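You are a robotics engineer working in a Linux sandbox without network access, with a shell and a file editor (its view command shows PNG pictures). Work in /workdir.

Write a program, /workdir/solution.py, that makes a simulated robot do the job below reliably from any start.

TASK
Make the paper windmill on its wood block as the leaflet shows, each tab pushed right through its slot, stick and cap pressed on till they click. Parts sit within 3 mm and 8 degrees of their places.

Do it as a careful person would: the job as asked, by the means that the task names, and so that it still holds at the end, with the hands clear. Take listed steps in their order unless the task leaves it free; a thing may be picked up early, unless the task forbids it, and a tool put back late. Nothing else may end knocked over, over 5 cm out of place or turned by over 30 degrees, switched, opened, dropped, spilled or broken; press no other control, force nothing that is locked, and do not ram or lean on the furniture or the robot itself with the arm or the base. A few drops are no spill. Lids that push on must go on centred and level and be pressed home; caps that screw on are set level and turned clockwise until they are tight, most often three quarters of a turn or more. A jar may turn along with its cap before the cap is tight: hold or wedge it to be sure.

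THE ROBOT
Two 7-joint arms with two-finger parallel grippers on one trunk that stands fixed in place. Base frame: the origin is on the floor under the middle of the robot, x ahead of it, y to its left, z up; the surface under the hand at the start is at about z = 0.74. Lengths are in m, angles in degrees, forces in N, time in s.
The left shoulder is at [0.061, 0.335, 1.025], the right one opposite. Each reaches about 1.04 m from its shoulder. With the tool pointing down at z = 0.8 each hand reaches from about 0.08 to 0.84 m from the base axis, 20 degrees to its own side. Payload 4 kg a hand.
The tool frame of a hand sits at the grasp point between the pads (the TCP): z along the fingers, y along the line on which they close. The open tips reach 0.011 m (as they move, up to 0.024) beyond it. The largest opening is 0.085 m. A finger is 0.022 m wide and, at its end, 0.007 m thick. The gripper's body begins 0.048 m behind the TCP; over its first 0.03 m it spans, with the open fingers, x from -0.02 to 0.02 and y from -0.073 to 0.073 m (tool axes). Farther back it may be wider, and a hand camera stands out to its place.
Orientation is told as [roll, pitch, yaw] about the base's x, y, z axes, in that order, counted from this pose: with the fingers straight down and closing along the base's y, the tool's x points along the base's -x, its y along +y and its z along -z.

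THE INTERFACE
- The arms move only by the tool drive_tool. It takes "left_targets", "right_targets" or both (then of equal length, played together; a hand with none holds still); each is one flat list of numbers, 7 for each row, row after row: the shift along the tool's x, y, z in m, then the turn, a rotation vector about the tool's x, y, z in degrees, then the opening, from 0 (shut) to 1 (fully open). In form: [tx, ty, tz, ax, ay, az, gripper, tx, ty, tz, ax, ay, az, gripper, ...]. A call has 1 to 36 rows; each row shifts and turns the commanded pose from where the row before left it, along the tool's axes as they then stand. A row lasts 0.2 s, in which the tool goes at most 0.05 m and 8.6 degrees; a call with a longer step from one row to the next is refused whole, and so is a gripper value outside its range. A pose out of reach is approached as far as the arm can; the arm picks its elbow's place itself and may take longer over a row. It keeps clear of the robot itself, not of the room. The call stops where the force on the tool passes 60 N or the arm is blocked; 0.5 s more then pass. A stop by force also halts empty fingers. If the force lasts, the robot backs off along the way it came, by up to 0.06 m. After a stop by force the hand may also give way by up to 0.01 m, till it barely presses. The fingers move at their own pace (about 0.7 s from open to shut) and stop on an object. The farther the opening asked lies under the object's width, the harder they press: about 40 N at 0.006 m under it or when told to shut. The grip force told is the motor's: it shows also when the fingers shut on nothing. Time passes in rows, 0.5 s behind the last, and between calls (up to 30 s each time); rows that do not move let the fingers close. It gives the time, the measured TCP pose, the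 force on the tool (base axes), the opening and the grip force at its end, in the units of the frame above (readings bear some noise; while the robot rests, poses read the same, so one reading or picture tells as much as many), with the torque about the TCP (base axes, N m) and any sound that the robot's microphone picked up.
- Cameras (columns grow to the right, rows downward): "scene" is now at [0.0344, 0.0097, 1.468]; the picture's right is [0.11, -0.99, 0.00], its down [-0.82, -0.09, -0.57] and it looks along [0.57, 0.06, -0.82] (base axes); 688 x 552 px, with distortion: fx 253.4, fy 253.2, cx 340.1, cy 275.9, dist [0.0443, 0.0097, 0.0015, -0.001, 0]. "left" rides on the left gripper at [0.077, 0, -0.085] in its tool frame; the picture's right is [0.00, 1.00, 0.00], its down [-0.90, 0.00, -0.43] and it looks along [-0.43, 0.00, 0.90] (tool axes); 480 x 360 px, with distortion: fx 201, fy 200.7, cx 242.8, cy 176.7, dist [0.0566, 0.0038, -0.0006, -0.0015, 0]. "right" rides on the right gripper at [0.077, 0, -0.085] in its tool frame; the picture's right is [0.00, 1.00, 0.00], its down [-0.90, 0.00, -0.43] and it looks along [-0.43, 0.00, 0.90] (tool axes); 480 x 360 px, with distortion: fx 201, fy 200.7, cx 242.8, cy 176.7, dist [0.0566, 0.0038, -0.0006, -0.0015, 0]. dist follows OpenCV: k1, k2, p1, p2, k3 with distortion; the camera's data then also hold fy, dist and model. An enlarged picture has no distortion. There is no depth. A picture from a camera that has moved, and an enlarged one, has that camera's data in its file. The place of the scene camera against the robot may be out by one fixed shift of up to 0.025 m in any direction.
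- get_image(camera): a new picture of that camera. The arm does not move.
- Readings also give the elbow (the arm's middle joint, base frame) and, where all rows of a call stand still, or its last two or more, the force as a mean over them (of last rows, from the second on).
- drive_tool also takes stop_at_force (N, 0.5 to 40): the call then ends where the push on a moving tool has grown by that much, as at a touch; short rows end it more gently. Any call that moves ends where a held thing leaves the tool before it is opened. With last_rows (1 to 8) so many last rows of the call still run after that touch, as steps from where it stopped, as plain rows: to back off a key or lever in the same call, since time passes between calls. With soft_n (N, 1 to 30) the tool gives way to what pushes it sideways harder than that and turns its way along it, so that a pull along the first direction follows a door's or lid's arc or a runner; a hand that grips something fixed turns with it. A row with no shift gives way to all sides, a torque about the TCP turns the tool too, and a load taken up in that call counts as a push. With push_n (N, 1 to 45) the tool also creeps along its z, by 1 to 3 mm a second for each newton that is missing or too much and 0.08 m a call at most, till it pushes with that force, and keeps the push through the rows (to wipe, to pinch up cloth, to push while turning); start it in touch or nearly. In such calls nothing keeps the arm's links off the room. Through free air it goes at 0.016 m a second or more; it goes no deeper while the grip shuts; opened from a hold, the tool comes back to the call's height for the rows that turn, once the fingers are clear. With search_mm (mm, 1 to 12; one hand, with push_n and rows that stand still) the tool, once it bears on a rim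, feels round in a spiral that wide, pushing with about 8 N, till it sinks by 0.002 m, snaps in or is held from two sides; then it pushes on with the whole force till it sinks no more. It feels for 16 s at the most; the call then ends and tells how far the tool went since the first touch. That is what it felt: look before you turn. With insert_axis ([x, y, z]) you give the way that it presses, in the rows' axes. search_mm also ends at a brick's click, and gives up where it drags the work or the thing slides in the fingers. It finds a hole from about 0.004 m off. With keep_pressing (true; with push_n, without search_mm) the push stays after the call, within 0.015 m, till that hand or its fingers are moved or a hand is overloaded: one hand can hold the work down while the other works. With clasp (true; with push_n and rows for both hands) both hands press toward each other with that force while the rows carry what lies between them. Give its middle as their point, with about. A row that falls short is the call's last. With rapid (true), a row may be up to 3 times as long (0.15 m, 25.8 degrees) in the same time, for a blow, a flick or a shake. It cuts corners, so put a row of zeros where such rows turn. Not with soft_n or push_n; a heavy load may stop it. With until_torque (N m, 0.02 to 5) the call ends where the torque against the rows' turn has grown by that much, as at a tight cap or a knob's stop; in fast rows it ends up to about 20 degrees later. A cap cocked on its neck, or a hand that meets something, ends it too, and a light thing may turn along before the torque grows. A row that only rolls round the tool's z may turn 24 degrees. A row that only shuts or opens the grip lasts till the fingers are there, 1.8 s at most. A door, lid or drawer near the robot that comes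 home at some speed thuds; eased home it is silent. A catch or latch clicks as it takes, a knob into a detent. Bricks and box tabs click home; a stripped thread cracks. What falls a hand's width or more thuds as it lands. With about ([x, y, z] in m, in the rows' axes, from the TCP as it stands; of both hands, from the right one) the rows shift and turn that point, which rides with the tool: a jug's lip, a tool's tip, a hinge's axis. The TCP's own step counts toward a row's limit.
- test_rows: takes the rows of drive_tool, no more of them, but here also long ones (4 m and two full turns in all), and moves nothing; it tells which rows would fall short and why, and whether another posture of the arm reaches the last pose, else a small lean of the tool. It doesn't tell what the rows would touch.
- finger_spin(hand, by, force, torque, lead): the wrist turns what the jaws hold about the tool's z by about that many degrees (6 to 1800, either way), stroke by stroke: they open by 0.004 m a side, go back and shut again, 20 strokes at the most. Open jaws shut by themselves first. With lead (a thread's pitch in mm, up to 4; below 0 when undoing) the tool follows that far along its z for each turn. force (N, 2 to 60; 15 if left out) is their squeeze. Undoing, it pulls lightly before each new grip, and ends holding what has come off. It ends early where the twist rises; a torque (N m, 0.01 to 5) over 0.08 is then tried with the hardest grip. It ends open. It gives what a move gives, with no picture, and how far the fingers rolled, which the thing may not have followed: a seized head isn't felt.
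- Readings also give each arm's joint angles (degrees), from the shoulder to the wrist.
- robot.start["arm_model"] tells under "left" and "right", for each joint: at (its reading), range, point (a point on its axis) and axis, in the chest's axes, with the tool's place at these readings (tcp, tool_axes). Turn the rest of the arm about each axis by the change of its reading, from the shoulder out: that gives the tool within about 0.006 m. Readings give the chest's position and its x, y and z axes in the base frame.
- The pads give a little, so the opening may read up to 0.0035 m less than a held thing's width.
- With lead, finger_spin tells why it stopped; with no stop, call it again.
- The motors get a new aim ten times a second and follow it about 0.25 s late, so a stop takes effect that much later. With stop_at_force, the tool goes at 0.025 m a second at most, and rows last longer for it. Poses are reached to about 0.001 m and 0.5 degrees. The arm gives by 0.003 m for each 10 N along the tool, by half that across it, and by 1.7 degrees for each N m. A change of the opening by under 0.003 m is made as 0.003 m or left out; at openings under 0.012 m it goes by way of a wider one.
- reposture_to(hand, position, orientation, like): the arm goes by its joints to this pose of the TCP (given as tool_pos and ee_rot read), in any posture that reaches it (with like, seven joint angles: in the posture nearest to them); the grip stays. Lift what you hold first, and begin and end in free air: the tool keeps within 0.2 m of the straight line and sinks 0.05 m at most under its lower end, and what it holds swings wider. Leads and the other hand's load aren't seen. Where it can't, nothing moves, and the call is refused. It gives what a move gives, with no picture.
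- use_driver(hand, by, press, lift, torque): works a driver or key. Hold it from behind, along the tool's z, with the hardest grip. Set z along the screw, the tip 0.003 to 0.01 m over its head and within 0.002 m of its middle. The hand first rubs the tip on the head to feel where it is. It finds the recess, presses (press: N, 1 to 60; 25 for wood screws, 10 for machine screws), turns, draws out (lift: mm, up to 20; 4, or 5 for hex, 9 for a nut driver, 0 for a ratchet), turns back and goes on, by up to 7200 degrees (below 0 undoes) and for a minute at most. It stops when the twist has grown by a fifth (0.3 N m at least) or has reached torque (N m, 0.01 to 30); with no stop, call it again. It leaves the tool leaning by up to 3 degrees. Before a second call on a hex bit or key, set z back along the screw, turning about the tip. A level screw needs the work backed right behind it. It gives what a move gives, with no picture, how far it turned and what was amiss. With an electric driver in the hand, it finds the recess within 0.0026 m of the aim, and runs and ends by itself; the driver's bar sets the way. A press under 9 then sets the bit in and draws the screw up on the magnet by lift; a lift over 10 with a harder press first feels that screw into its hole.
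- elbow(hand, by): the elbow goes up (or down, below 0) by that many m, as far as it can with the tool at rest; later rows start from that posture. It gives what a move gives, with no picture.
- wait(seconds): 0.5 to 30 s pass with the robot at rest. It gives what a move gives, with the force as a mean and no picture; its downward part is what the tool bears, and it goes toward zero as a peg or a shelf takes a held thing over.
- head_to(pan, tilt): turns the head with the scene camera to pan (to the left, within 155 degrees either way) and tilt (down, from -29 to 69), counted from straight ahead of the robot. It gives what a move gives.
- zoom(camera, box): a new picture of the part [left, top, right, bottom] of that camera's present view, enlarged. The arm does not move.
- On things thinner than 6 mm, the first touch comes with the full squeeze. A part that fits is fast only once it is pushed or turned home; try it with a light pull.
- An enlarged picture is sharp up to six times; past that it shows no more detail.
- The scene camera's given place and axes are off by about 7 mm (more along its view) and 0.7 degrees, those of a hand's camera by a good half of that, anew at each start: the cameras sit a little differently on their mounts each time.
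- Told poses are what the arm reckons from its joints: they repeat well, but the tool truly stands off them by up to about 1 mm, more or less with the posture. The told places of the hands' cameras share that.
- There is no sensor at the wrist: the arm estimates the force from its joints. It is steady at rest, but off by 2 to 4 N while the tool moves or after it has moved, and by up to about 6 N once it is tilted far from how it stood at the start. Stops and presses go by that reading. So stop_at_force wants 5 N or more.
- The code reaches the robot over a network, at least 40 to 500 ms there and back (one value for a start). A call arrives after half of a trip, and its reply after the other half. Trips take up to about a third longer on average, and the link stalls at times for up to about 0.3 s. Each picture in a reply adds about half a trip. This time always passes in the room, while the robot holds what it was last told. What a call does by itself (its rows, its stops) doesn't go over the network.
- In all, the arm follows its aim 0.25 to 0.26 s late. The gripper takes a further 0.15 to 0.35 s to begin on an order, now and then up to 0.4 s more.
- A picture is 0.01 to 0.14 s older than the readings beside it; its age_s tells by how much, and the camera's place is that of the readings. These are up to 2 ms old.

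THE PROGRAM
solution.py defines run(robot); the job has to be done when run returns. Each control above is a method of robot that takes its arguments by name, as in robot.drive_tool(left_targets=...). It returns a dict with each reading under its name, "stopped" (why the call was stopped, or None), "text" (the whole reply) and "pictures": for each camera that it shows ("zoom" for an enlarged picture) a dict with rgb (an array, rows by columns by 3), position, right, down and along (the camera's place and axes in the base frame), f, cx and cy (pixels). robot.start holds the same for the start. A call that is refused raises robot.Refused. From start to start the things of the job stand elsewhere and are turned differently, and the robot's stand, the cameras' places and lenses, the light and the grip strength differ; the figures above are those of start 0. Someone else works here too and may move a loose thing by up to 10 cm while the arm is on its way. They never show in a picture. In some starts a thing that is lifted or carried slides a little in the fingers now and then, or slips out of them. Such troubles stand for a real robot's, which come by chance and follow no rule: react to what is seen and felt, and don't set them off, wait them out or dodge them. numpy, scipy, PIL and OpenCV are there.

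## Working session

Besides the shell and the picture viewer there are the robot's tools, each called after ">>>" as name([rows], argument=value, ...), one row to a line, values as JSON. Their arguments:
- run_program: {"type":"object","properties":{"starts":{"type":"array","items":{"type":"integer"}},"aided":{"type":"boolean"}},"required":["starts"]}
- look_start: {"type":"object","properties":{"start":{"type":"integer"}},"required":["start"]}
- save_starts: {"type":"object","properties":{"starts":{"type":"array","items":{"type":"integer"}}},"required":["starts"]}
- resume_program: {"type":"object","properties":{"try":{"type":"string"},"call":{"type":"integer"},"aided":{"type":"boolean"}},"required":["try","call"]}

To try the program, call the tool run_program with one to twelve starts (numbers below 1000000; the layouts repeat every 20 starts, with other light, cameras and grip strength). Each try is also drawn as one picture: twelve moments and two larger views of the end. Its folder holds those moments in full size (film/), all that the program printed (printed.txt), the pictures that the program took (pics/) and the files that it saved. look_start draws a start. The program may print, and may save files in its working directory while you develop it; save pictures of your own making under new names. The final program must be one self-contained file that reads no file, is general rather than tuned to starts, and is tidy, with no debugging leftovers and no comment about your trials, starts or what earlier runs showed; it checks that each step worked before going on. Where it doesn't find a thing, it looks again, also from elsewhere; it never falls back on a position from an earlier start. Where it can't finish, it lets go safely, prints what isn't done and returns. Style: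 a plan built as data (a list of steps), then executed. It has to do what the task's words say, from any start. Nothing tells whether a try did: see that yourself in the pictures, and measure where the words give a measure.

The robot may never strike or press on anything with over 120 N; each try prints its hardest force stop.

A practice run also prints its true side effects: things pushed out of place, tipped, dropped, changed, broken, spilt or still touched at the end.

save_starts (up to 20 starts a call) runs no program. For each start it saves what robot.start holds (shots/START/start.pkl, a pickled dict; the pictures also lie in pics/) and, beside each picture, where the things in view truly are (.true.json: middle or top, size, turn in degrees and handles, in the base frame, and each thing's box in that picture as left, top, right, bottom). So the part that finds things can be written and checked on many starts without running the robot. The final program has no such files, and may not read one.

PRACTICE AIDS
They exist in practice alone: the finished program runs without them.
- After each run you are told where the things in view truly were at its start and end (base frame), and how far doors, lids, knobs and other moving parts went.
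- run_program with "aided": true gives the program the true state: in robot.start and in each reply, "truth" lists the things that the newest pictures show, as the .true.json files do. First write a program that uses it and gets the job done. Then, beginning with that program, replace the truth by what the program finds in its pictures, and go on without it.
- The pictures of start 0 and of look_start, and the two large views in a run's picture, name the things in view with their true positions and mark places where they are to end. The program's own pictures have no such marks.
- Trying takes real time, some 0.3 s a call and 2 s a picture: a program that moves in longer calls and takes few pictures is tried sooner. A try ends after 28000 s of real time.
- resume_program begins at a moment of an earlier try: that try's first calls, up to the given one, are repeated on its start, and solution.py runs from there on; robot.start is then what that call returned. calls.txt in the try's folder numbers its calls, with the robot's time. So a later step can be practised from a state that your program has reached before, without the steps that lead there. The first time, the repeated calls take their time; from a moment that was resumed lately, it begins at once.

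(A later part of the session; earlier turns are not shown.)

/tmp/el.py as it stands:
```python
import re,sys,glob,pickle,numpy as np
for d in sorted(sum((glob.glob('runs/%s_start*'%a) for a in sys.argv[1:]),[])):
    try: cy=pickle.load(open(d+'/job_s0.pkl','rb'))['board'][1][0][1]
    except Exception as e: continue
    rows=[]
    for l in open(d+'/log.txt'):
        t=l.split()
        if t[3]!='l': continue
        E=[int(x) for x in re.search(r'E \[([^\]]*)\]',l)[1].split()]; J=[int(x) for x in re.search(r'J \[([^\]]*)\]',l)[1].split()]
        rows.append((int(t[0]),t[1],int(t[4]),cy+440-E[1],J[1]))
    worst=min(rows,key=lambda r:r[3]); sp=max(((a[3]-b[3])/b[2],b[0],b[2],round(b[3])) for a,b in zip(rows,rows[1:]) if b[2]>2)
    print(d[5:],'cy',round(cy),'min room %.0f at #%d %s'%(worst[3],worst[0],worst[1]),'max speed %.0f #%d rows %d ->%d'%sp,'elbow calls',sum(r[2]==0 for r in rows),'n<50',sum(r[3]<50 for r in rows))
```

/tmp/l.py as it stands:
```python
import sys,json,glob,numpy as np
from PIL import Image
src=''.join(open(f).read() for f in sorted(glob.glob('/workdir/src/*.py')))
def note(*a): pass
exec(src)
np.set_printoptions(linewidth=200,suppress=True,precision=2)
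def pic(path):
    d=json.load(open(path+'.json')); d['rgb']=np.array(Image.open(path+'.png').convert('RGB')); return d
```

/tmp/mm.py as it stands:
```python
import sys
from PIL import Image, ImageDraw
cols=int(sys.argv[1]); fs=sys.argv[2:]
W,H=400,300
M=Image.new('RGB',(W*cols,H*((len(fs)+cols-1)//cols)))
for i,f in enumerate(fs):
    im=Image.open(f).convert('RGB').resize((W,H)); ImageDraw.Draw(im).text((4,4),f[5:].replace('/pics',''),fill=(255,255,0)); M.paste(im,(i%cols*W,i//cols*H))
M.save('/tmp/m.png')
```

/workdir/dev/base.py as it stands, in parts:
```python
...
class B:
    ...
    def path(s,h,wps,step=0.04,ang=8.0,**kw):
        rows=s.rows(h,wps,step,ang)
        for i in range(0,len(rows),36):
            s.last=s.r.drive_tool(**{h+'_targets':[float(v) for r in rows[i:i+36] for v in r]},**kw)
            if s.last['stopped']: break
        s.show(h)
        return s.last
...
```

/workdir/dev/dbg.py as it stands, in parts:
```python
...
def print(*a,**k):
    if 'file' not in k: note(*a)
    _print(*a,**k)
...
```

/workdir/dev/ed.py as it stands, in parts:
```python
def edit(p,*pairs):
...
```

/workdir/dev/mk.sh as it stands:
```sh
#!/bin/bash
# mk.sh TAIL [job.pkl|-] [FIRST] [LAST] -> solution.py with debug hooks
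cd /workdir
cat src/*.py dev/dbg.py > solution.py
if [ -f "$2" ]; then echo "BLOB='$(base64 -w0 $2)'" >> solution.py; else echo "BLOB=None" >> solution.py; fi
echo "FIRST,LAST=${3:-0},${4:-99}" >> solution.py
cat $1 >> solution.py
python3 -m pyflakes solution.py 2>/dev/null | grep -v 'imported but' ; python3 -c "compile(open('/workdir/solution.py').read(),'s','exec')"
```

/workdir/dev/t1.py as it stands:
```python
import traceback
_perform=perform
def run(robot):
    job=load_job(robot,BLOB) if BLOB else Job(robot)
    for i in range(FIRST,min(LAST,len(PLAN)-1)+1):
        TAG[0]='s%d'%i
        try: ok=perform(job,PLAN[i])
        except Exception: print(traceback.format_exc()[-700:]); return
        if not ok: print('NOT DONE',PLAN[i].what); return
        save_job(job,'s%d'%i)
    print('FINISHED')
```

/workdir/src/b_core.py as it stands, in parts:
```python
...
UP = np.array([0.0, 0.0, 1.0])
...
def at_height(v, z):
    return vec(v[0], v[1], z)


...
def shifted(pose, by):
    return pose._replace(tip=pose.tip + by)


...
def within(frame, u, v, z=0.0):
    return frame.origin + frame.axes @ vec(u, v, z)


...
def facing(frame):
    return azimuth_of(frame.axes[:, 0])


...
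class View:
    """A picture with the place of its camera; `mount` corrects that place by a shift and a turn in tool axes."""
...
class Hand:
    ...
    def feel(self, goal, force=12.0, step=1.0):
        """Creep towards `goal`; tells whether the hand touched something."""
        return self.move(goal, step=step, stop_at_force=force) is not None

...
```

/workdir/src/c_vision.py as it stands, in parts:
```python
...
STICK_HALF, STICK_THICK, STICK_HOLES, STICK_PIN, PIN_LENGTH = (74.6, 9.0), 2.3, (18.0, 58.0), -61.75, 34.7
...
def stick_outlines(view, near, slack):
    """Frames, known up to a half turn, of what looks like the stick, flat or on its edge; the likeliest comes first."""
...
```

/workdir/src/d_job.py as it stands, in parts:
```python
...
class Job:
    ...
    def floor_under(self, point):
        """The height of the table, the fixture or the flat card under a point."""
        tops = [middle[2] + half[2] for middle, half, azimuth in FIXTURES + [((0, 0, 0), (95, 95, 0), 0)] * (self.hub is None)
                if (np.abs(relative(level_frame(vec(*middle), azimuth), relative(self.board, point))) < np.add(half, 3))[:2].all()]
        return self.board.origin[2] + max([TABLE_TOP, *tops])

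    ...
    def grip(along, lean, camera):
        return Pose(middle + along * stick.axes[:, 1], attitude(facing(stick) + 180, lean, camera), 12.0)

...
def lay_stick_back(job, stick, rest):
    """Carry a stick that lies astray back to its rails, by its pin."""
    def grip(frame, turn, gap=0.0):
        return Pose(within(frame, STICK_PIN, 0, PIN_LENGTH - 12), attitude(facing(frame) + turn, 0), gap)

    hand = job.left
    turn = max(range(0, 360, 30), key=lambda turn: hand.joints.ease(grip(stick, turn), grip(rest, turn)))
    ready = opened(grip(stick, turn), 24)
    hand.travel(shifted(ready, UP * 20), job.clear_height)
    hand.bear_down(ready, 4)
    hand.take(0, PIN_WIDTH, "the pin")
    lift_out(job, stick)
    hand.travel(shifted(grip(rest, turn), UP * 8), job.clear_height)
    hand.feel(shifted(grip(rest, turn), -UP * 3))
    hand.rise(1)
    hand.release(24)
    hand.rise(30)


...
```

>>> resume_program(try="064_start60", call=28, aided=true)

```text
start 60: the program ran to its end; ended at 171 s after 62 calls; force stops 0; side effects: none; picture: runs/068_start60/film.png
truly, at the start (base frame, m): hub bead middle [0.427, 0.305, 0.757], turned -91.0 degrees; hub bead middle [0.496, 0.381, 0.757], turned -14.0 degrees; windmill card middle [0.525, 0.165, 0.776], turned -45.0 degrees; pinned stick middle [0.527, 0.33, 0.781], turned 0.0 degrees; pin cap middle [0.691, 0.388, 0.76], turned 146.0 degrees; windmill card fourth tip middle [0.471, 0.079, 0.776], turned to -0.0 degrees (shut 149.0, open 0.0); windmill card fourth vane middle [0.511, 0.093, 0.776], turned to -0.0 degrees (shut 80.0, open 0.0); windmill card second vane middle [0.539, 0.237, 0.776], turned to -0.0 degrees (shut 80.0, open 0.0); windmill card second tip middle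 [0.579, 0.251, 0.776], turned to -0.0 degrees (shut 149.0, open 0.0); windmill card third tip middle [0.439, 0.219, 0.776], turned to -0.0 degrees (shut 149.0, open 0.0); windmill card third vane middle [0.453, 0.179, 0.776], turned to -0.0 degrees (shut 80.0, open 0.0); paper windmill board middle [0.525, 0.045, 0.765], turned -90.0 degrees; windmill card first tip middle [0.611, 0.111, 0.776], turned to -0.0 degrees (shut 149.0, open 0.0); windmill card first vane middle [0.597, 0.151, 0.776], turned to -0.0 degrees (shut 80.0, open 0.0); bamboo handle middle [0.525, -0.248, 0.791], turned -90.0 degrees
truly, at the end (base frame, m): hub bead middle [0.427, 0.305, 0.757], turned -91.0 degrees; hub bead middle [0.496, 0.381, 0.757], turned -14.0 degrees; windmill card middle [0.525, 0.164, 0.776], turned -45.0 degrees; pinned stick middle [0.525, -0.137, 0.81], turned -90.0 degrees; pin cap middle [0.691, 0.388, 0.76], turned 146.0 degrees; bamboo handle middle [0.525, -0.248, 0.791], turned -90.0 degrees; paper windmill board middle [0.525, 0.045, 0.765], turned -90.0 degrees; windmill card fourth tip middle [0.47, 0.078, 0.776], turned to -0.0 degrees (shut 149.0, open 0.0); windmill card fourth vane middle [0.51, 0.092, 0.776], turned to -0.0 degrees (shut 80.0, open 0.0); windmill card first tip middle [0.611, 0.109, 0.776], turned to -0.0 degrees (shut 149.0, open 0.0); windmill card first vane middle [0.596, 0.149, 0.776], turned to -0.0 degrees (shut 80.0, open 0.0); windmill card third vane middle [0.453, 0.179, 0.776], turned to -0.0 degrees (shut 80.0, open 0.0); paper windmill leaflet middle [0.889, -0.054, 0.873], turned -104.0 degrees; windmill card third tip middle [0.439, 0.219, 0.776], turned to -0.0 degrees (shut 149.0, open 0.0); windmill card second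 vane middle [0.54, 0.236, 0.776], turned to -0.7 degrees (shut 80.0, open 0.0); windmill card second tip middle [0.58, 0.25, 0.775], turned to -0.1 degrees (shut 149.0, open 0.0)
truly, parts that move: windmill card fourth tip turns from 149 (shut) to 0 (open) degrees: -0 at the start, -0 to -0 on the way, -0 at the end; windmill card fourth vane turns from 80 (shut) to 0 (open) degrees: -0 at the start, -0 to -0 on the way, -0 at the end; windmill card second vane turns from 80 (shut) to 0 (open) degrees: -0 at the start, -0.7 to -0 on the way, -0.7 at the end; windmill card second tip turns from 149 (shut) to 0 (open) degrees: -0 at the start, -0.1 to -0 on the way, -0.1 at the end; windmill card third tip turns from 149 (shut) to 0 (open) degrees: -0 at the start, -0 to -0 on the way, -0 at the end; windmill card third vane turns from 80 (shut) to 0 (open) degrees: -0 at the start, -0 to -0 on the way, -0 at the end; windmill card first tip turns from 149 (shut) to 0 (open) degrees: -0 at the start, -0 to -0 on the way, -0 at the end; windmill card first vane turns from 80 (shut) to 0 (open) degrees: -0 at the start, -0 to -0 on the way, -0 at the end
   call 63 stopped in row 12 (left hand): the force on the tool changed by as much as was asked; the 
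FINISHED
```

```bash
cd /workdir; cut -c1-200 runs/068_start60/notes.txt; python3 /tmp/el.py 068 2>&1 | tail -3; dev/mk.sh dev/t1.py runs/064_start72/job_drop.pkl 1 2; grep -h "stick down" runs/04[3-6]_*/notes.txt | awk '{print}' | sed 's/.*down \[//; s/\].*//' | awk '{printf "%s ", $3} END {print ""}'
```

```text
#32 outlines (array([535., 283.]), 0, 0.68) (array([535., 282.]), 177, 0.59) (array([536., 282.]), 0, 0.86)
#34 on edge 0.78 0.96 0.0 0.0
#34 stick seen [  6.3  -47.76   0.  ] 90.0 False {'name': 'pinned stick', 'centre': [0.534, 0.3, 0.763], 'size': [0.149, 0.018, 0.037], 'yaw': 1.0, 'tilt': 80, 'foot_top_z': [0.751, 0.775]}
#34 roll (-40, -20, 90) 1.17 (array([ 47.63, -27.5 ,   0.  ]), np.float64(150.00000000000003)) 51.01
#37 blade [0.42 0.86 2.25] 3.3
#48 outlines (array([476., 335.]), 63, 0.36) (array([548., 205.]), 143, 0.42) (array([470., 281.]), 88, 0.42)
#50 outlines (array([475., 335.]), 64, 0.36) (array([541., 214.]), 130, 0.3) (array([576., 360.]), 89, 0.42)
#52 outlines (array([408., 183.]), 90, 0.68) (array([511., 132.]), 155, 0.8) (array([407., 183.]), 94, 0.41)
#54 stick seen [ -18.96 -196.15   14.74] -24.91 True {'name': 'pinned stick', 'centre': [0.507, 0.135, 0.795], 'size': [0.149, 0.018, 0.037], 'yaw': -24.0, 'tilt': 0, 'foot_top_z': [0.776, 0.813]}
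#63    call 63 stopped in row 12 (left hand): the force on the tool changed by as much as was asked; the 
#68 outlines (array([531., 330.]), 0, 0.8) (array([531., 331.]), 0, 0.48) (array([531., 335.]), 0, 0.46)
#71 stick seen [0.04 0.93 0.73] 0.08 True {'name': 'pinned stick', 'centre': [0.529, 0.331, 0.781], 'size': [0.149, 0.018, 0.037], 'yaw': 1.0, 'tilt': 0, 'foot_top_z': [0.763, 0.8]}
#73 stick [529.7  329.25 765.43] 0.02 lean 15
#79 in hand [-0.56  2.11 -0.78] -0.94
#81 stick down [0.9  0.05 0.89] [0.3 0.2 3.2] 0
#84 == saved s1 t 160.5
#87 press 5 [ 0.78 -0.19 -0.6 ] [0.1 1.4 6.6] 0
#88 press 7 [ 1.01 -0.23 -0.99] [ 0.   2.5 13.6] 0
#89 press 8.5 [ 1.09 -0.03 -1.99] [-1.2  5.5 22.1] 1
#90 pressed [ 0.94  0.05 28.69]
#90 == saved s2 t 171.3
#90 FINISHED
1.38 1.86 1.72 1.21 4.47 1.37 0.96 0.91 0.8 1.54 1.28 5.85 5.75 1.65 0.55 1.31 1.62 0.89 1.34 1.34 1.34 1.26 1.22 0.74 1.49 1.3 1.15 1.17 1.33 0.95 0.92 0.82 1.91 1.51 5.42 1.42 
```

>>> resume_program(try="064_start72", call=32, aided=true)

```text
start 72: the program ran to its end; ended at 144 s after 50 calls; force stops 0; side effects: none; picture: runs/069_start72/film.png
truly, at the start (base frame, m): hub bead middle [0.308, 0.256, 0.757], turned -107.0 degrees; hub bead middle [0.345, 0.234, 0.757], turned 33.0 degrees; windmill card middle [0.425, 0.015, 0.776], turned -45.0 degrees; pinned stick middle [0.427, 0.18, 0.781], turned 0.0 degrees; pin cap middle [0.511, 0.307, 0.76], turned -40.0 degrees; windmill card fourth vane middle [0.411, -0.057, 0.776], turned to -0.0 degrees (shut 80.0, open 0.0); windmill card fourth tip middle [0.371, -0.071, 0.776], turned to -0.0 degrees (shut 149.0, open 0.0); windmill card first tip middle [0.511, -0.039, 0.776], turned to -0.0 degrees (shut 149.0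, open 0.0); windmill card first vane middle [0.497, 0.001, 0.776], turned to -0.0 degrees (shut 80.0, open 0.0); paper windmill board middle [0.425, -0.105, 0.765], turned -90.0 degrees; windmill card third vane middle [0.353, 0.029, 0.776], turned to -0.0 degrees (shut 80.0, open 0.0); windmill card second vane middle [0.439, 0.087, 0.776], turned to -0.0 degrees (shut 80.0, open 0.0); windmill card third tip middle [0.339, 0.069, 0.776], turned to -0.0 degrees (shut 149.0, open 0.0); windmill card second tip middle [0.479, 0.102, 0.776], turned to -0.0 degrees (shut 149.0, open 0.0); bamboo handle middle [0.425, -0.398, 0.791], turned -90.0 degrees; paper windmill leaflet middle [0.791, -0.148, 0.873], turned -71.0 degrees
truly, at the end (base frame, m): hub bead middle [0.308, 0.256, 0.757], turned -107.0 degrees; hub bead middle [0.345, 0.234, 0.757], turned 33.0 degrees; windmill card middle [0.42, 0.016, 0.782], turned -43.0 degrees; pinned stick middle [0.426, -0.287, 0.81], turned -90.0 degrees; pin cap middle [0.511, 0.307, 0.76], turned -40.0 degrees; bamboo handle middle [0.426, -0.398, 0.791], turned -90.0 degrees; paper windmill board middle [0.425, -0.105, 0.765], turned -90.0 degrees; windmill card fourth tip middle [0.37, -0.072, 0.782], turned to 17.3 degrees (shut 149.0, open 0.0); windmill card fourth vane middle [0.409, -0.056, 0.785], turned to -10.2 degrees (shut 80.0, open 0.0); windmill card first tip middle [0.508, -0.034, 0.796], turned to -0.0 degrees (shut 149.0, open 0.0); windmill card first vane middle [0.492, 0.005, 0.79], turned to 0.0 degrees (shut 80.0, open 0.0); windmill card third vane middle [0.348, 0.027, 0.774], turned to -0.0 degrees (shut 80.0, open 0.0); paper windmill leaflet middle [0.791, -0.148, 0.873], turned -71.0 degrees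; windmill card third tip middle [0.332, 0.066, 0.769], turned to -0.0 degrees (shut 149.0, open 0.0); windmill card second vane middle [0.432, 0.088, 0.776], turned to 0.0 degrees (shut 80.0, open 0.0); windmill card second tip middle [0.471, 0.104, 0.779], turned to -0.0 degrees (shut 149.0, open 0.0)
truly, parts that move: windmill card fourth vane turns from 80 (shut) to 0 (open) degrees: -0 at the start, -26.9 to -0 on the way, -10.2 at the end; windmill card fourth tip turns from 149 (shut) to 0 (open) degrees: -0 at the start, -0 to 41.2 on the way, 17.3 at the end; windmill card first tip turns from 149 (shut) to 0 (open) degrees: -0 at the start, -0 to -0 on the way, -0 at the end; windmill card first vane turns from 80 (shut) to 0 (open) degrees: -0 at the start, -0 to -0 on the way, 0 at the end; windmill card third vane turns from 80 (shut) to 0 (open) degrees: -0 at the start, -0 to -0 on the way, -0 at the end; windmill card second vane turns from 80 (shut) to 0 (open) degrees: -0 at the start, -0 to -0 on the way, 0 at the end; windmill card third tip turns from 149 (shut) to 0 (open) degrees: -0 at the start, -0 to -0 on the way, -0 at the end; windmill card second tip turns from 149 (shut) to 0 (open) degrees: -0 at the start, -0 to -0 on the way, -0 at the end
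FINISHED
```

```bash
cd /workdir && cut -c1-220 runs/069_start72/notes.txt; cut -c1-170 runs/069_start72/log.txt | sed -n 1,22p; ls runs/069_start72/pics | grep png | tr '\n' ' '; python3 /tmp/mm.py 3 $(ls runs/069_start72/pics/*.png | tail -12 | head -9)
```

```text
#37 outlines (array([302.,  89.]), 92, 0.41) (array([401., 319.]), 0, 0.37) (array([371., 310.]), 0, 0.44)
#39 outlines (array([369., 184.]), 113, 0.36) (array([397., 321.]), 0, 0.38) (array([387., 312.]), 0, 0.44)
#41 outlines (array([304.,  -7.]), 90, 0.67) (array([434., -99.]), 130, 0.81) (array([366., 129.]), 83, 0.41)
#43 stick seen [  12.17 -282.56  -22.29] -52.23 True {'name': 'pinned stick', 'centre': [0.438, -0.107, 0.788], 'size': [0.149, 0.018, 0.037], 'yaw': -52.0, 'tilt': 18, 'foot_top_z': [0.75, 0.827]}
#58 outlines (array([424., 185.]), 7, 0.83) (array([423., 184.]), 7, 0.68) (array([424., 190.]), 6, 0.46)
#63 stick seen [-3.39  5.58  0.63] 6.53 True {'name': 'pinned stick', 'centre': [0.424, 0.186, 0.781], 'size': [0.149, 0.018, 0.037], 'yaw': 7.0, 'tilt': 0, 'foot_top_z': [0.763, 0.8]}
#65 stick [422.86 184.63 766.15] 6.58 lean 15
#71 in hand [ 1.51 -0.51  1.55] -0.11
#73 stick down [0.71 0.13 1.11] [ 0.1 -0.7  2. ] 0
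#76 == saved s1 t 133.8
#79 press 5 [ 0.17 -1.49 -0.13] [-1.1 -1.7  4.5] 0
#80 press 7 [ 0.45 -1.72 -0.59] [-1.8 -1.  11.4] 0
#81 press 8.5 [ 0.13 -1.28 -1.54] [-3.1 -0.5 17.7] 1
#82 pressed [ 0.87 -2.71 29.95]
#82 == saved s2 t 144.2
#82 FINISHED
33 s1 60.2 l 4 [447.7 -63.3 949.3] [0.3, 13.2, 100.3] w 0.0475 F [-0.5, -1.3, 2.0] J [ 20  35 -34  84  14  55  25] E [ 286  255 1372] 
34 s1 61.5 l 3 [439.6  62.5 979.6] [0.1, 13.6, 95.9] w 0.0617 F [0.2, -0.3, 0.7] J [ -2  25 -41  96   7  56  45] E [ 233  341 1408] 
35 s1 62.7 l 3 [ 430.1  187.6 1010.1] [0.4, 13.8, 92.8] w 0.0761 F [-1.2, -2.0, 0.7] J [-26  18 -47 100   0  62  68] E [ 167  390 1427] 
36 s1 64.2 l 4 [ 425.   270.8 1029.5] [-0.1, 13.7, 89.9] w 0.0852 F [0.4, 0.6, 1.1] J [-40  14 -47 100  -3  69  86] E [ 133  400 1433] 
38 s1 69.1 l 7 [ 418.   287.1 1028.5] [0.2, 13.9, 130.1] w 0.0852 F [-1.0, -1.3, -0.9] J [-40   5 -39 108  -9  60  55] E [  79  354 1445] 
40 s1 73.8 l 8 [ 423.1   50.4 1028.5] [-0.2, 13.9, 89.7] w 0.0852 F [-0.1, 1.4, 1.1] J [ -6  24 -51  91   9  64  46] E [ 224  354 1412] 
42 s1 78.7 l 6 [426.9 -62.2 900. ] [0.2, 24.8, 100.0] w 0.0852 F [-0.6, 0.7, 1.1] J [ 10  36 -40 103  14  29  28] E [ 298  293 1370] 
44 s1 83.9 l 20 [399.9 -54.4 810.3] [-0.2, -0.2, -22.0] w 0.0245 F [-0.9, -1.2, -0.5] J [ 19  56 -55  90  51  62 115] E [ 391  227 1263] 
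45 s1 85.7 l 6 [401.2 -55.5 799.8] [0.5, -0.3, -22.3] w 0.0247 F [-4.2, 2.1, 16.5] J [ 19  58 -55  90  53  62 114] E [ 396  221 1254] 
46 s1 87.1 l 1 [399.5 -57.9 794.7] [-0.3, 0.0, -22.4] w 0.0041 F [-3.3, -3.8, 7.1] J [ 19  58 -55  90  53  61 114] E [ 398  222 1251] 
47 s1 88.3 l 3 [400.8 -54.4 805.6] [-0.1, 0.1, -22.3] w 0.0041 F [-1.1, -0.6, -0.7] J [ 18  57 -56  90  52  62 114] E [ 395  226 1257] 
48 s1 89.8 l 4 [403.5 -84.9 804.9] [-0.1, 0.2, -22.4] w 0.0041 F [-0.3, -0.5, 0.6] J [ 22  59 -55  84  51  64 115] E [ 395  201 1245] 
49 s1 91.5 l 5 [392.7  -9.  906.5] [-0.2, -0.1, -7.6] w 0.0041 F [-2.4, -1.2, 1.7] J [ 11  45 -60  92  41  68 107] E [ 348  283 1328] 
50 s1 92.8 l 3 [375.1 103.7 906.3] [0.1, 0.0, 15.0] w 0.0041 F [-0.1, -0.6, 0.2] J [ -5  34 -60 108  34  58  95] E [ 288  359 1377] 
51 s1 94.4 l 5 [364.  179.7 821.8] [0.0, -0.1, 29.8] w 0.0041 F [-2.5, -1.4, 1.4] J [ -8  35 -48 123  42  40  81] E [ 296  371 1371] 
52 s1 97.4 l 12 [364.3 179.4 809.5] [0.1, 0.0, 30.2] w 0.0041 F [-1.4, -1.4, -0.5] J [ -6  37 -46 124  44  38  79] E [ 305  365 1365] 
53 s1 98.2 l 1 [364.  179.6 810.5] [0.1, 0.0, 30.2] w 0.0041 F [-1.0, -1.0, -0.3] J [ -7  36 -46 124  44  38  79] E [ 304  366 1366] 
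54 s1 99.6 l 1 [364.1 179.6 810.5] [0.1, 0.0, 30.2] w 0.024 F [-1.1, -1.1, -0.3] J [ -7  36 -46 124  44  38  79] E [ 304  366 1366] 
55 s1 100.9 l 3 [364.  179.7 840.6] [0.1, 0.0, 30.2] w 0.024 F [-0.5, -1.2, -1.0] J [-10  33 -51 122  39  43  84] E [ 282  378 1379] 
56 s1 103.0 l 4 [379.7 203.1 938.8] [-2.2, 2.5, 44.9] w 0.0389 F [-2.3, -0.7, 0.4] J [-29  23 -62 114  22  56  91] E [ 197  416 1413] 
57 s1 105.2 l 8 [ 424.5  271.2 1028.3] [0.2, 14.1, 90.3] w 0.0852 F [-0.7, -0.2, 0.4] J [-48  18 -58 100   1  69  80] E [ 137  427 1427] 
59 s1 109.6 l 0 [ 424.2  271.  1028.2] [0.1, 14.1, 90.3] w 0.0852 F [-0.8, 0.3, -0.1] J [-41  15 -48 100  -3  69  85] E [ 133  404 1433] 
047_left.png 049_left.png 052_left.png 055_zoom.png 074_left.png 080_zoom.png 083_zoom.png 090_zoom.png 
```

View /tmp/m.png

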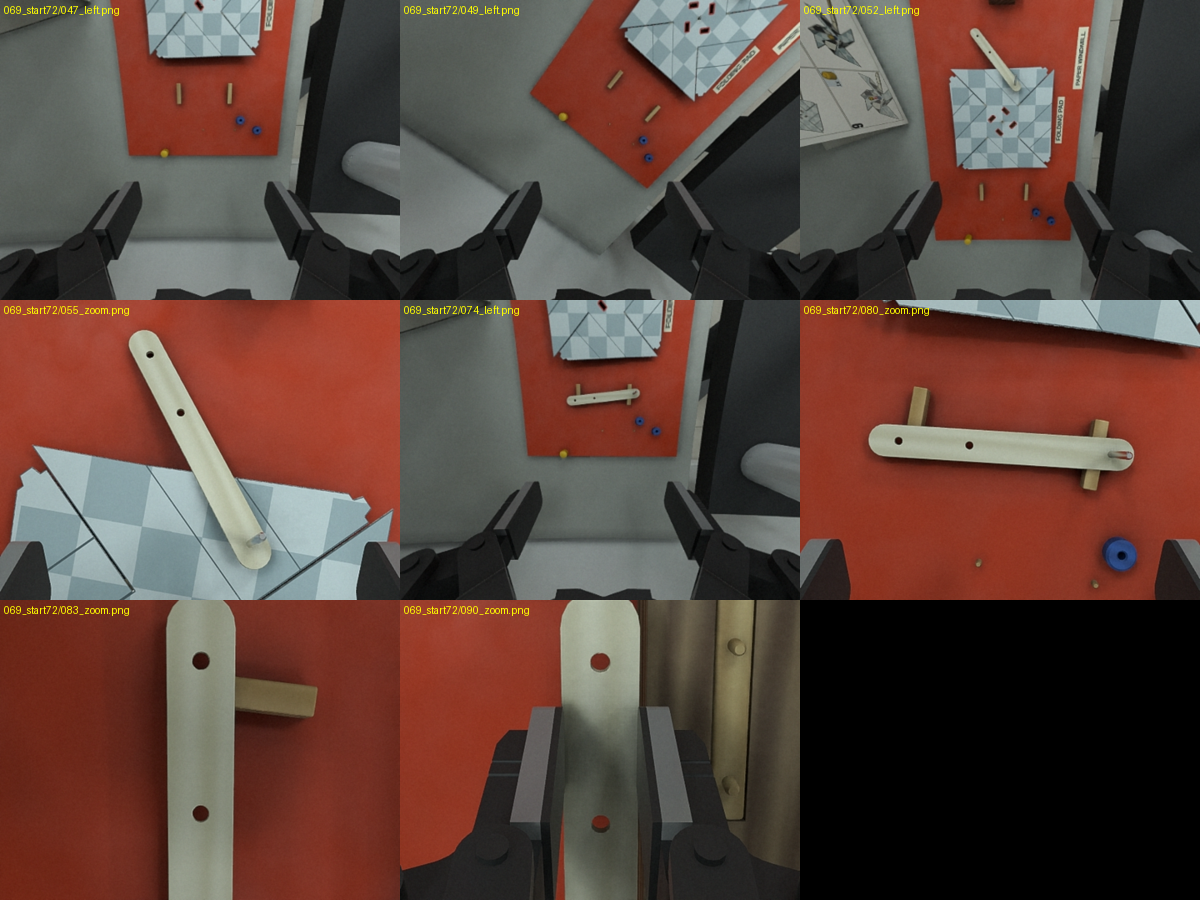

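```bash
cd /workdir && python3 - <<'E'
import sys; sys.path.insert(0,'dev')
from ed import edit
edit('src/d_job.py',
('''    hand = job.left
    turn = max(range(0, 360, 30)''','''    hand, foot = job.left, within(stick, STICK_PIN, 0)
    # The stick may lie aslant, and then the holes tell the height of the pin only roughly.
    stick = stick._replace(origin=at_height(stick.origin, max(foot[2] - 8, job.floor_under(foot) + STICK_THICK)))
    turn = max(range(0, 360, 30)'''),
('''    hand.feel(shifted(grip(rest, turn), -UP * 3))''','''    hand.feel(shifted(grip(rest, turn), -UP * 16), step=2)'''))
E
dev/mk.sh dev/t1.py runs/064_start72/job_drop.pkl 1 2
```

```text
(no output)
```

>>> resume_program(try="064_start72", call=32, aided=true)

```text
start 72: the program ran to its end; ended at 146 s after 51 calls; force stops 0; side effects: none; picture: runs/070_start72/film.png
truly, at the start (base frame, m): hub bead middle [0.308, 0.256, 0.757], turned -107.0 degrees; hub bead middle [0.345, 0.234, 0.757], turned 33.0 degrees; windmill card middle [0.425, 0.015, 0.776], turned -45.0 degrees; pinned stick middle [0.427, 0.18, 0.781], turned 0.0 degrees; pin cap middle [0.511, 0.307, 0.76], turned -40.0 degrees; windmill card fourth vane middle [0.411, -0.057, 0.776], turned to -0.0 degrees (shut 80.0, open 0.0); windmill card fourth tip middle [0.371, -0.071, 0.776], turned to -0.0 degrees (shut 149.0, open 0.0); windmill card first tip middle [0.511, -0.039, 0.776], turned to -0.0 degrees (shut 149.0, open 0.0); windmill card first vane middle [0.497, 0.001, 0.776], turned to -0.0 degrees (shut 80.0, open 0.0); paper windmill board middle [0.425, -0.105, 0.765], turned -90.0 degrees; windmill card third vane middle [0.353, 0.029, 0.776], turned to -0.0 degrees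 (shut 80.0, open 0.0); windmill card second vane middle [0.439, 0.087, 0.776], turned to -0.0 degrees (shut 80.0, open 0.0); windmill card third tip middle [0.339, 0.069, 0.776], turned to -0.0 degrees (shut 149.0, open 0.0); windmill card second tip middle [0.479, 0.102, 0.776], turned to -0.0 degrees (shut 149.0, open 0.0); bamboo handle middle [0.425, -0.398, 0.791], turned -90.0 degrees; paper windmill leaflet middle [0.791, -0.148, 0.873], turned -71.0 degrees
truly, at the end (base frame, m): hub bead middle [0.308, 0.256, 0.757], turned -107.0 degrees; hub bead middle [0.345, 0.234, 0.757], turned 33.0 degrees; windmill card middle [0.425, 0.015, 0.776], turned -45.0 degrees; pinned stick middle [0.426, -0.287, 0.81], turned -90.0 degrees; pin cap middle [0.511, 0.307, 0.76], turned -40.0 degrees; bamboo handle middle [0.425, -0.398, 0.791], turned -90.0 degrees; paper windmill board middle [0.425, -0.105, 0.765], turned -90.0 degrees; windmill card fourth tip middle [0.37, -0.071, 0.775], turned to -0.0 degrees (shut 149.0, open 0.0); windmill card fourth vane middle [0.411, -0.056, 0.776], turned to -0.4 degrees (shut 80.0, open 0.0); windmill card first tip middle [0.511, -0.039, 0.776], turned to -0.0 degrees (shut 149.0, open 0.0); windmill card first vane middle [0.497, 0.001, 0.776], turned to -0.0 degrees (shut 80.0, open 0.0); windmill card third vane middle [0.353, 0.03, 0.776], turned to -0.0 degrees (shut 80.0, open 0.0); paper windmill leaflet middle [0.791, -0.148, 0.873], turned -71.0 degrees; windmill card third tip middle [0.339, 0.07, 0.776], turned to -0.0 degrees (shut 149.0, open 0.0); windmill card second vane middle [0.44, 0.087, 0.776], turned to -0.0 degrees (shut 80.0, open 0.0); windmill card second tip middle [0.48, 0.101, 0.776], turned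 to -0.0 degrees (shut 149.0, open 0.0)
truly, parts that move: windmill card fourth vane turns from 80 (shut) to 0 (open) degrees: -0 at the start, -0.4 to -0 on the way, -0.4 at the end; windmill card fourth tip turns from 149 (shut) to 0 (open) degrees: -0 at the start, -0 to -0 on the way, -0 at the end; windmill card first tip turns from 149 (shut) to 0 (open) degrees: -0 at the start, -0 to -0 on the way, -0 at the end; windmill card first vane turns from 80 (shut) to 0 (open) degrees: -0 at the start, -0 to -0 on the way, -0 at the end; windmill card third vane turns from 80 (shut) to 0 (open) degrees: -0 at the start, -0 to -0 on the way, -0 at the end; windmill card second vane turns from 80 (shut) to 0 (open) degrees: -0 at the start, -0 to -0 on the way, -0 at the end; windmill card third tip turns from 149 (shut) to 0 (open) degrees: -0 at the start, -0 to -0 on the way, -0 at the end; windmill card second tip turns from 149 (shut) to 0 (open) degrees: -0 at the start, -0 to -0 on the way, -0 at the end
   call 52 stopped in row 12 (left hand): the force on the tool changed by as much as was asked; the 
FINISHED
```

```bash
cd /workdir && dev/mk.sh dev/t1.py runs/064_start63/job_drop.pkl 1 2; cat > /tmp/nom.py <<'E'
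exec(open('/tmp/l.py').read())
import os,re
from multiprocessing import Pool
LOG=[]
def note(*a): LOG.append(a)
def one(d):
    fs=[f for f in sorted(glob.glob(d+'/pics/*_left.png')) if not f.endswith('000_left.png')]
    if not fs: return None
    V=View(pic(fs[0][:-4])); LOG.clear()
    r=stick_outlines(V,at_height(V.origin,765.6),130)
    o=LOG[0][1:]
    return d[5:],[x[2] for x in o],(r[0].origin-V.origin)[:2].round() if r else None,round(facing(r[0])) if r else None
if __name__=='__main__':
    ds=sorted(glob.glob('runs/0[45][236]_start*')+glob.glob('runs/061_start*')+glob.glob('runs/036_start*'))
    with Pool(3) as p: R=[x for x in p.map(one,ds) if x]
    print(len(R)); S=np.array([r[1] for r in R]); print('min',S.min(0),'max',S.max(0),'best min',S.max(1).min())
    for r in sorted(R,key=lambda r:max(r[1]))[:6]: print(r)
    P=np.array([r[2] for r in R if r[2] is not None]); print(P.min(0),P.max(0))
E
nproc; timeout 550 python3 /tmp/nom.py
```

```text
2
71
min [0.09 0.33 0.16] max [0.89 0.86 0.5 ] best min 0.33
('056_start103', [0.09, 0.33, 0.16], None, None)
('052_start107', [0.74, 0.57, 0.46], array([  5., -35.]), 0)
('061_start121', [0.74, 0.47, 0.44], array([  0., -34.]), 0)
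('053_start113', [0.75, 0.58, 0.46], array([  3., -36.]), 0)
('042_start63', [0.76, 0.57, 0.46], array([  4., -34.]), 0)
('046_start97', [0.76, 0.64, 0.45], array([  3., -37.]), 0)
[ -3. -41.] [  9. -29.]
```

>>> resume_program(try="064_start63", call=34, aided=true)

```text
start 63: the program ran to its end; ended at 145 s after 51 calls; force stops 0; side effects: none; picture: runs/071_start63/film.png
truly, at the start (base frame, m): hub bead middle [0.641, 0.412, 0.757], turned 18.0 degrees; hub bead middle [0.532, 0.241, 0.757], turned -145.0 degrees; windmill card middle [0.525, 0.115, 0.776], turned -45.0 degrees; pinned stick middle [0.527, 0.28, 0.781], turned 0.0 degrees; pin cap middle [0.644, 0.316, 0.76], turned 110.0 degrees; windmill card fourth tip middle [0.471, 0.029, 0.776], turned to -0.0 degrees (shut 149.0, open 0.0); windmill card fourth vane middle [0.511, 0.043, 0.776], turned to -0.0 degrees (shut 80.0, open 0.0); paper windmill board middle [0.525, -0.005, 0.765], turned -90.0 degrees; bamboo handle middle [0.525, -0.298, 0.791], turned -90.0 degrees; windmill card third vane middle [0.453, 0.129, 0.776], turned to -0.0 degrees (shut 80.0, open 0.0); windmill card first tip middle [0.611, 0.061, 0.776], turned to -0.0 degrees (shut 149.0, open 0.0); windmill card first vane middle [0.597, 0.101, 0.776], turned to -0.0 degrees (shut 80.0, open 0.0); windmill card third tip middle [0.439, 0.169, 0.776], turned to -0.0 degrees (shut 149.0, open 0.0); windmill card second vane middle [0.539, 0.187, 0.776], turned to -0.0 degrees (shut 80.0, open 0.0); windmill card second tip middle [0.579, 0.201, 0.776], turned to -0.0 degrees (shut 149.0, open 0.0)
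truly, at the end (base frame, m): hub bead middle [0.641, 0.412, 0.757], turned 18.0 degrees; hub bead middle [0.533, 0.241, 0.757], turned -144.0 degrees; windmill card middle [0.525, 0.115, 0.776], turned -45.0 degrees; pinned stick middle [0.525, -0.187, 0.81], turned -90.0 degrees; pin cap middle [0.644, 0.316, 0.76], turned 110.0 degrees; bamboo handle middle [0.525, -0.298, 0.791], turned -90.0 degrees; paper windmill board middle [0.525, -0.005, 0.765], turned -90.0 degrees; windmill card fourth tip middle [0.471, 0.029, 0.776], turned to -0.0 degrees (shut 149.0, open 0.0); windmill card fourth vane middle [0.511, 0.043, 0.776], turned to -0.0 degrees (shut 80.0, open 0.0); windmill card first tip middle [0.611, 0.06, 0.776], turned to -0.0 degrees (shut 149.0, open 0.0); windmill card first vane middle [0.597, 0.1, 0.776], turned to -0.0 degrees (shut 80.0, open 0.0); paper windmill leaflet middle [0.885, -0.107, 0.873], turned -78.0 degrees; windmill card third vane middle [0.453, 0.129, 0.776], turned to -0.0 degrees (shut 80.0, open 0.0); windmill card third tip middle [0.439, 0.169, 0.776], turned to -0.0 degrees (shut 149.0, open 0.0); windmill card second vane middle [0.539, 0.187, 0.776], turned to 0.0 degrees (shut 80.0, open 0.0); windmill card second tip middle [0.58, 0.201, 0.776], turned to 0.0 degrees (shut 149.0, open 0.0)
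truly, parts that move: windmill card fourth tip turns from 149 (shut) to 0 (open) degrees: -0 at the start, -0 to -0 on the way, -0 at the end; windmill card fourth vane turns from 80 (shut) to 0 (open) degrees: -0 at the start, -0 to -0 on the way, -0 at the end; windmill card third vane turns from 80 (shut) to 0 (open) degrees: -0 at the start, -0 to -0 on the way, -0 at the end; windmill card first tip turns from 149 (shut) to 0 (open) degrees: -0 at the start, -0 to -0 on the way, -0 at the end; windmill card first vane turns from 80 (shut) to 0 (open) degrees: -0 at the start, -0 to -0 on the way, -0 at the end; windmill card third tip turns from 149 (shut) to 0 (open) degrees: -0 at the start, -0 to -0 on the way, -0 at the end; windmill card second vane turns from 80 (shut) to 0 (open) degrees: -0 at the start, -0 to -0 on the way, 0 at the end; windmill card second tip turns from 149 (shut) to 0 (open) degrees: -0 at the start, -0 to -0 on the way, 0 at the end
Trying to set the stick on the handle's pegs: the fingers missed the pin.
   call 58 stopped in row 12 (left hand): the force on the tool changed by as much as was asked; the 
FINISHED
```

```bash
cd /workdir && cut -c1-220 runs/071_start63/notes.txt | head -12; cut -c1-170 runs/071_start63/log.txt | sed -n 1,22p; python3 /tmp/mm.py 3 $(ls runs/071_start63/pics/*.png | head -6)
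```

```text
#39 outlines (array([530., 239.]), 170, 0.7) (array([534., 238.]), 169, 0.71) (array([534., 244.]), 169, 0.44)
#41 stick seen [  1.94 -41.35   9.  ] -9.58 True {'name': 'pinned stick', 'centre': [0.525, 0.238, 0.782], 'size': [0.149, 0.018, 0.037], 'yaw': -10.0, 'tilt': 10, 'foot_top_z': [0.751, 0.813]}
#44 Trying to set the stick on the handle's pegs: the fingers missed the pin.
#49 outlines (array([533., 242.]), 173, 0.83) (array([533., 242.]), 173, 0.71) (array([531., 236.]), 172, 0.47)
#51 stick seen [  4.38 -37.69   0.22] -7.46 True {'name': 'pinned stick', 'centre': [0.53, 0.242, 0.781], 'size': [0.149, 0.018, 0.037], 'yaw': -8.0, 'tilt': 0, 'foot_top_z': [0.763, 0.8]}
#58    call 58 stopped in row 12 (left hand): the force on the tool changed by as much as was asked; the 
#63 outlines (array([528., 278.]), 2, 0.79) (array([528., 278.]), 2, 0.6) (array([529., 272.]), 2, 0.45)
#65 stick seen [-0.09 -1.59 -0.06] 1.69 True {'name': 'pinned stick', 'centre': [0.525, 0.278, 0.781], 'size': [0.149, 0.018, 0.037], 'yaw': 1.0, 'tilt': 0, 'foot_top_z': [0.763, 0.8]}
#67 stick [527.91 277.88 765.53] 1.74 lean 15
#73 in hand [-1.2   0.91  0.54] 0.27
#76 stick down [-0.5  -0.25  2.52] [-0.9  0.4  4.8] 0
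#79 == saved s1 t 135.0
35 s1 63.2 l 4 [540.8 241.4 971.2] [0.6, 10.8, 120.4] w 0.0568 F [-0.6, -0.9, 0.6] J [-27  33 -50  90  19  61  34] E [ 256  438 1381] 
36 s1 65.2 l 0 [540.9 241.7 971. ] [0.6, 10.6, 120.4] w 0.0568 F [0.4, -0.1, 0.5] J [ -6  25 -15  91  -3  59  53] E [ 236  353 1407] 
37 s1 66.5 l 3 [ 526.8  334.8 1017.4] [0.4, 13.1, 97.7] w 0.0779 F [-0.6, 0.8, 1.6] J [-28  26 -29  83  -1  73  84] E [ 217  421 1404] 
38 s1 67.7 l 3 [ 522.1  365.2 1031.9] [-0.1, 14.0, 90.2] w 0.0853 F [0.9, 0.8, 0.7] J [-33  27 -30  80  -1  78  95] E [ 215  436 1401] 
40 s1 71.8 l 6 [525.7 270.1 903.4] [0.1, 24.9, 100.0] w 0.0853 F [-0.1, 1.4, 1.2] J [-30  34 -32 100 -10  48  90] E [ 259  454 1374] 
42 s1 75.6 l 14 [468.7 247.9 833.4] [0.2, -0.1, 20.0] w 0.0235 F [-1.6, -0.4, -0.3] J [-13  37 -36 108  30  45 120] E [ 300  393 1365] 
43 s1 77.3 l 6 [468.6 248.5 813.4] [-0.3, 0.1, 20.6] w 0.0235 F [-0.5, -0.4, 1.8] J [-13  39 -35 110  32  42 119] E [ 313  393 1356] 
44 s1 78.6 l 1 [468.6 248.4 813.9] [-0.3, 0.1, 20.6] w 0.0 F [-0.5, -0.5, 1.7] J [-13  39 -35 110  32  42 119] E [ 312  393 1356] 
45 s1 80.0 l 1 [468.5 248.4 813.8] [-0.3, 0.1, 20.6] w 0.016 F [-0.4, -1.1, 0.3] J [-13  39 -35 110  32  42 119] E [ 312  393 1356] 
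46 s1 81.7 l 6 [468.8 248.7 848.7] [-0.3, 0.0, 20.6] w 0.016 F [-0.3, -0.4, -0.1] J [-15  35 -38 108  29  47 121] E [ 290  398 1371] 
47 s1 82.9 l 3 [468.1 248.4 904.8] [-0.3, 0.0, 20.6] w 0.016 F [-1.5, -0.2, -0.6] J [-18  30 -42 104  24  55 126] E [ 255  401 1391] 
48 s1 85.8 l 11 [ 522.7  365.5 1032.5] [0.1, 13.9, 90.2] w 0.0853 F [0.8, 1.3, 1.0] J [-32  27 -30  79  -1  78  95] E [ 216  436 1401] 
50 s1 89.8 l 6 [525.6 273.7 903.5] [-0.1, 25.0, 100.0] w 0.0853 F [0.6, 0.9, 1.5] J [-31  34 -32 100 -10  48  90] E [ 258  456 1374] 
52 s1 93.6 l 14 [469.8 249.6 824.5] [-0.1, 0.1, 22.4] w 0.0245 F [0.1, -0.3, 0.1] J [-12  37 -34 109  29  43 119] E [ 304  389 1362] 
53 s1 95.3 l 6 [471.1 250.5 804.5] [0.2, 0.1, 22.5] w 0.0245 F [-0.1, -0.6, 1.1] J [-11  39 -32 110  31  40 118] E [ 318  385 1353] 
54 s1 96.5 l 1 [471.2 250.5 804.6] [0.2, 0.1, 22.5] w 0.0041 F [-0.1, -0.7, 0.9] J [-11  39 -32 110  31  40 118] E [ 318  385 1353] 
55 s1 97.7 l 3 [470.8 250.7 818.6] [0.2, 0.0, 22.5] w 0.0041 F [-0.3, -0.6, -0.8] J [-12  38 -33 109  30  42 119] E [ 309  388 1359] 
56 s1 99.0 l 4 [472.3 279.9 818.5] [0.2, 0.1, 22.5] w 0.0041 F [-0.1, -0.8, 0.0] J [-16  38 -34 110  30  42 122] E [ 303  406 1360] 
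57 s1 101.1 l 7 [464.8 279.1 821.3] [0.1, 0.0, 30.8] w 0.0041 F [0.7, -0.3, -0.6] J [-15  36 -32 111  29  41 115] E [ 296  401 1366] 
58 s1 104.1 l 13 [465.4 278.1 804.2] [0.3, -0.1, 30.9] w 0.0041 F [0.7, 0.3, 0.7] J [-14  38 -31 112  31  39 113] E [ 308  397 1358] stopped in row 12 (left hand): the fo
59 s1 104.9 l 1 [465.2 278.3 805.3] [-0.2, 0.1, 30.9] w 0.0041 F [0.9, 0.6, 0.4] J [-14  38 -31 112  30  38 114] E [ 307  400 1358] 
60 s1 106.2 l 1 [465.2 278.3 805.3] [-0.2, 0.1, 30.9] w 0.0241 F [0.9, 0.6, 0.4] J [-14  38 -31 112  30  38 114] E [ 307  400 1358] 
```

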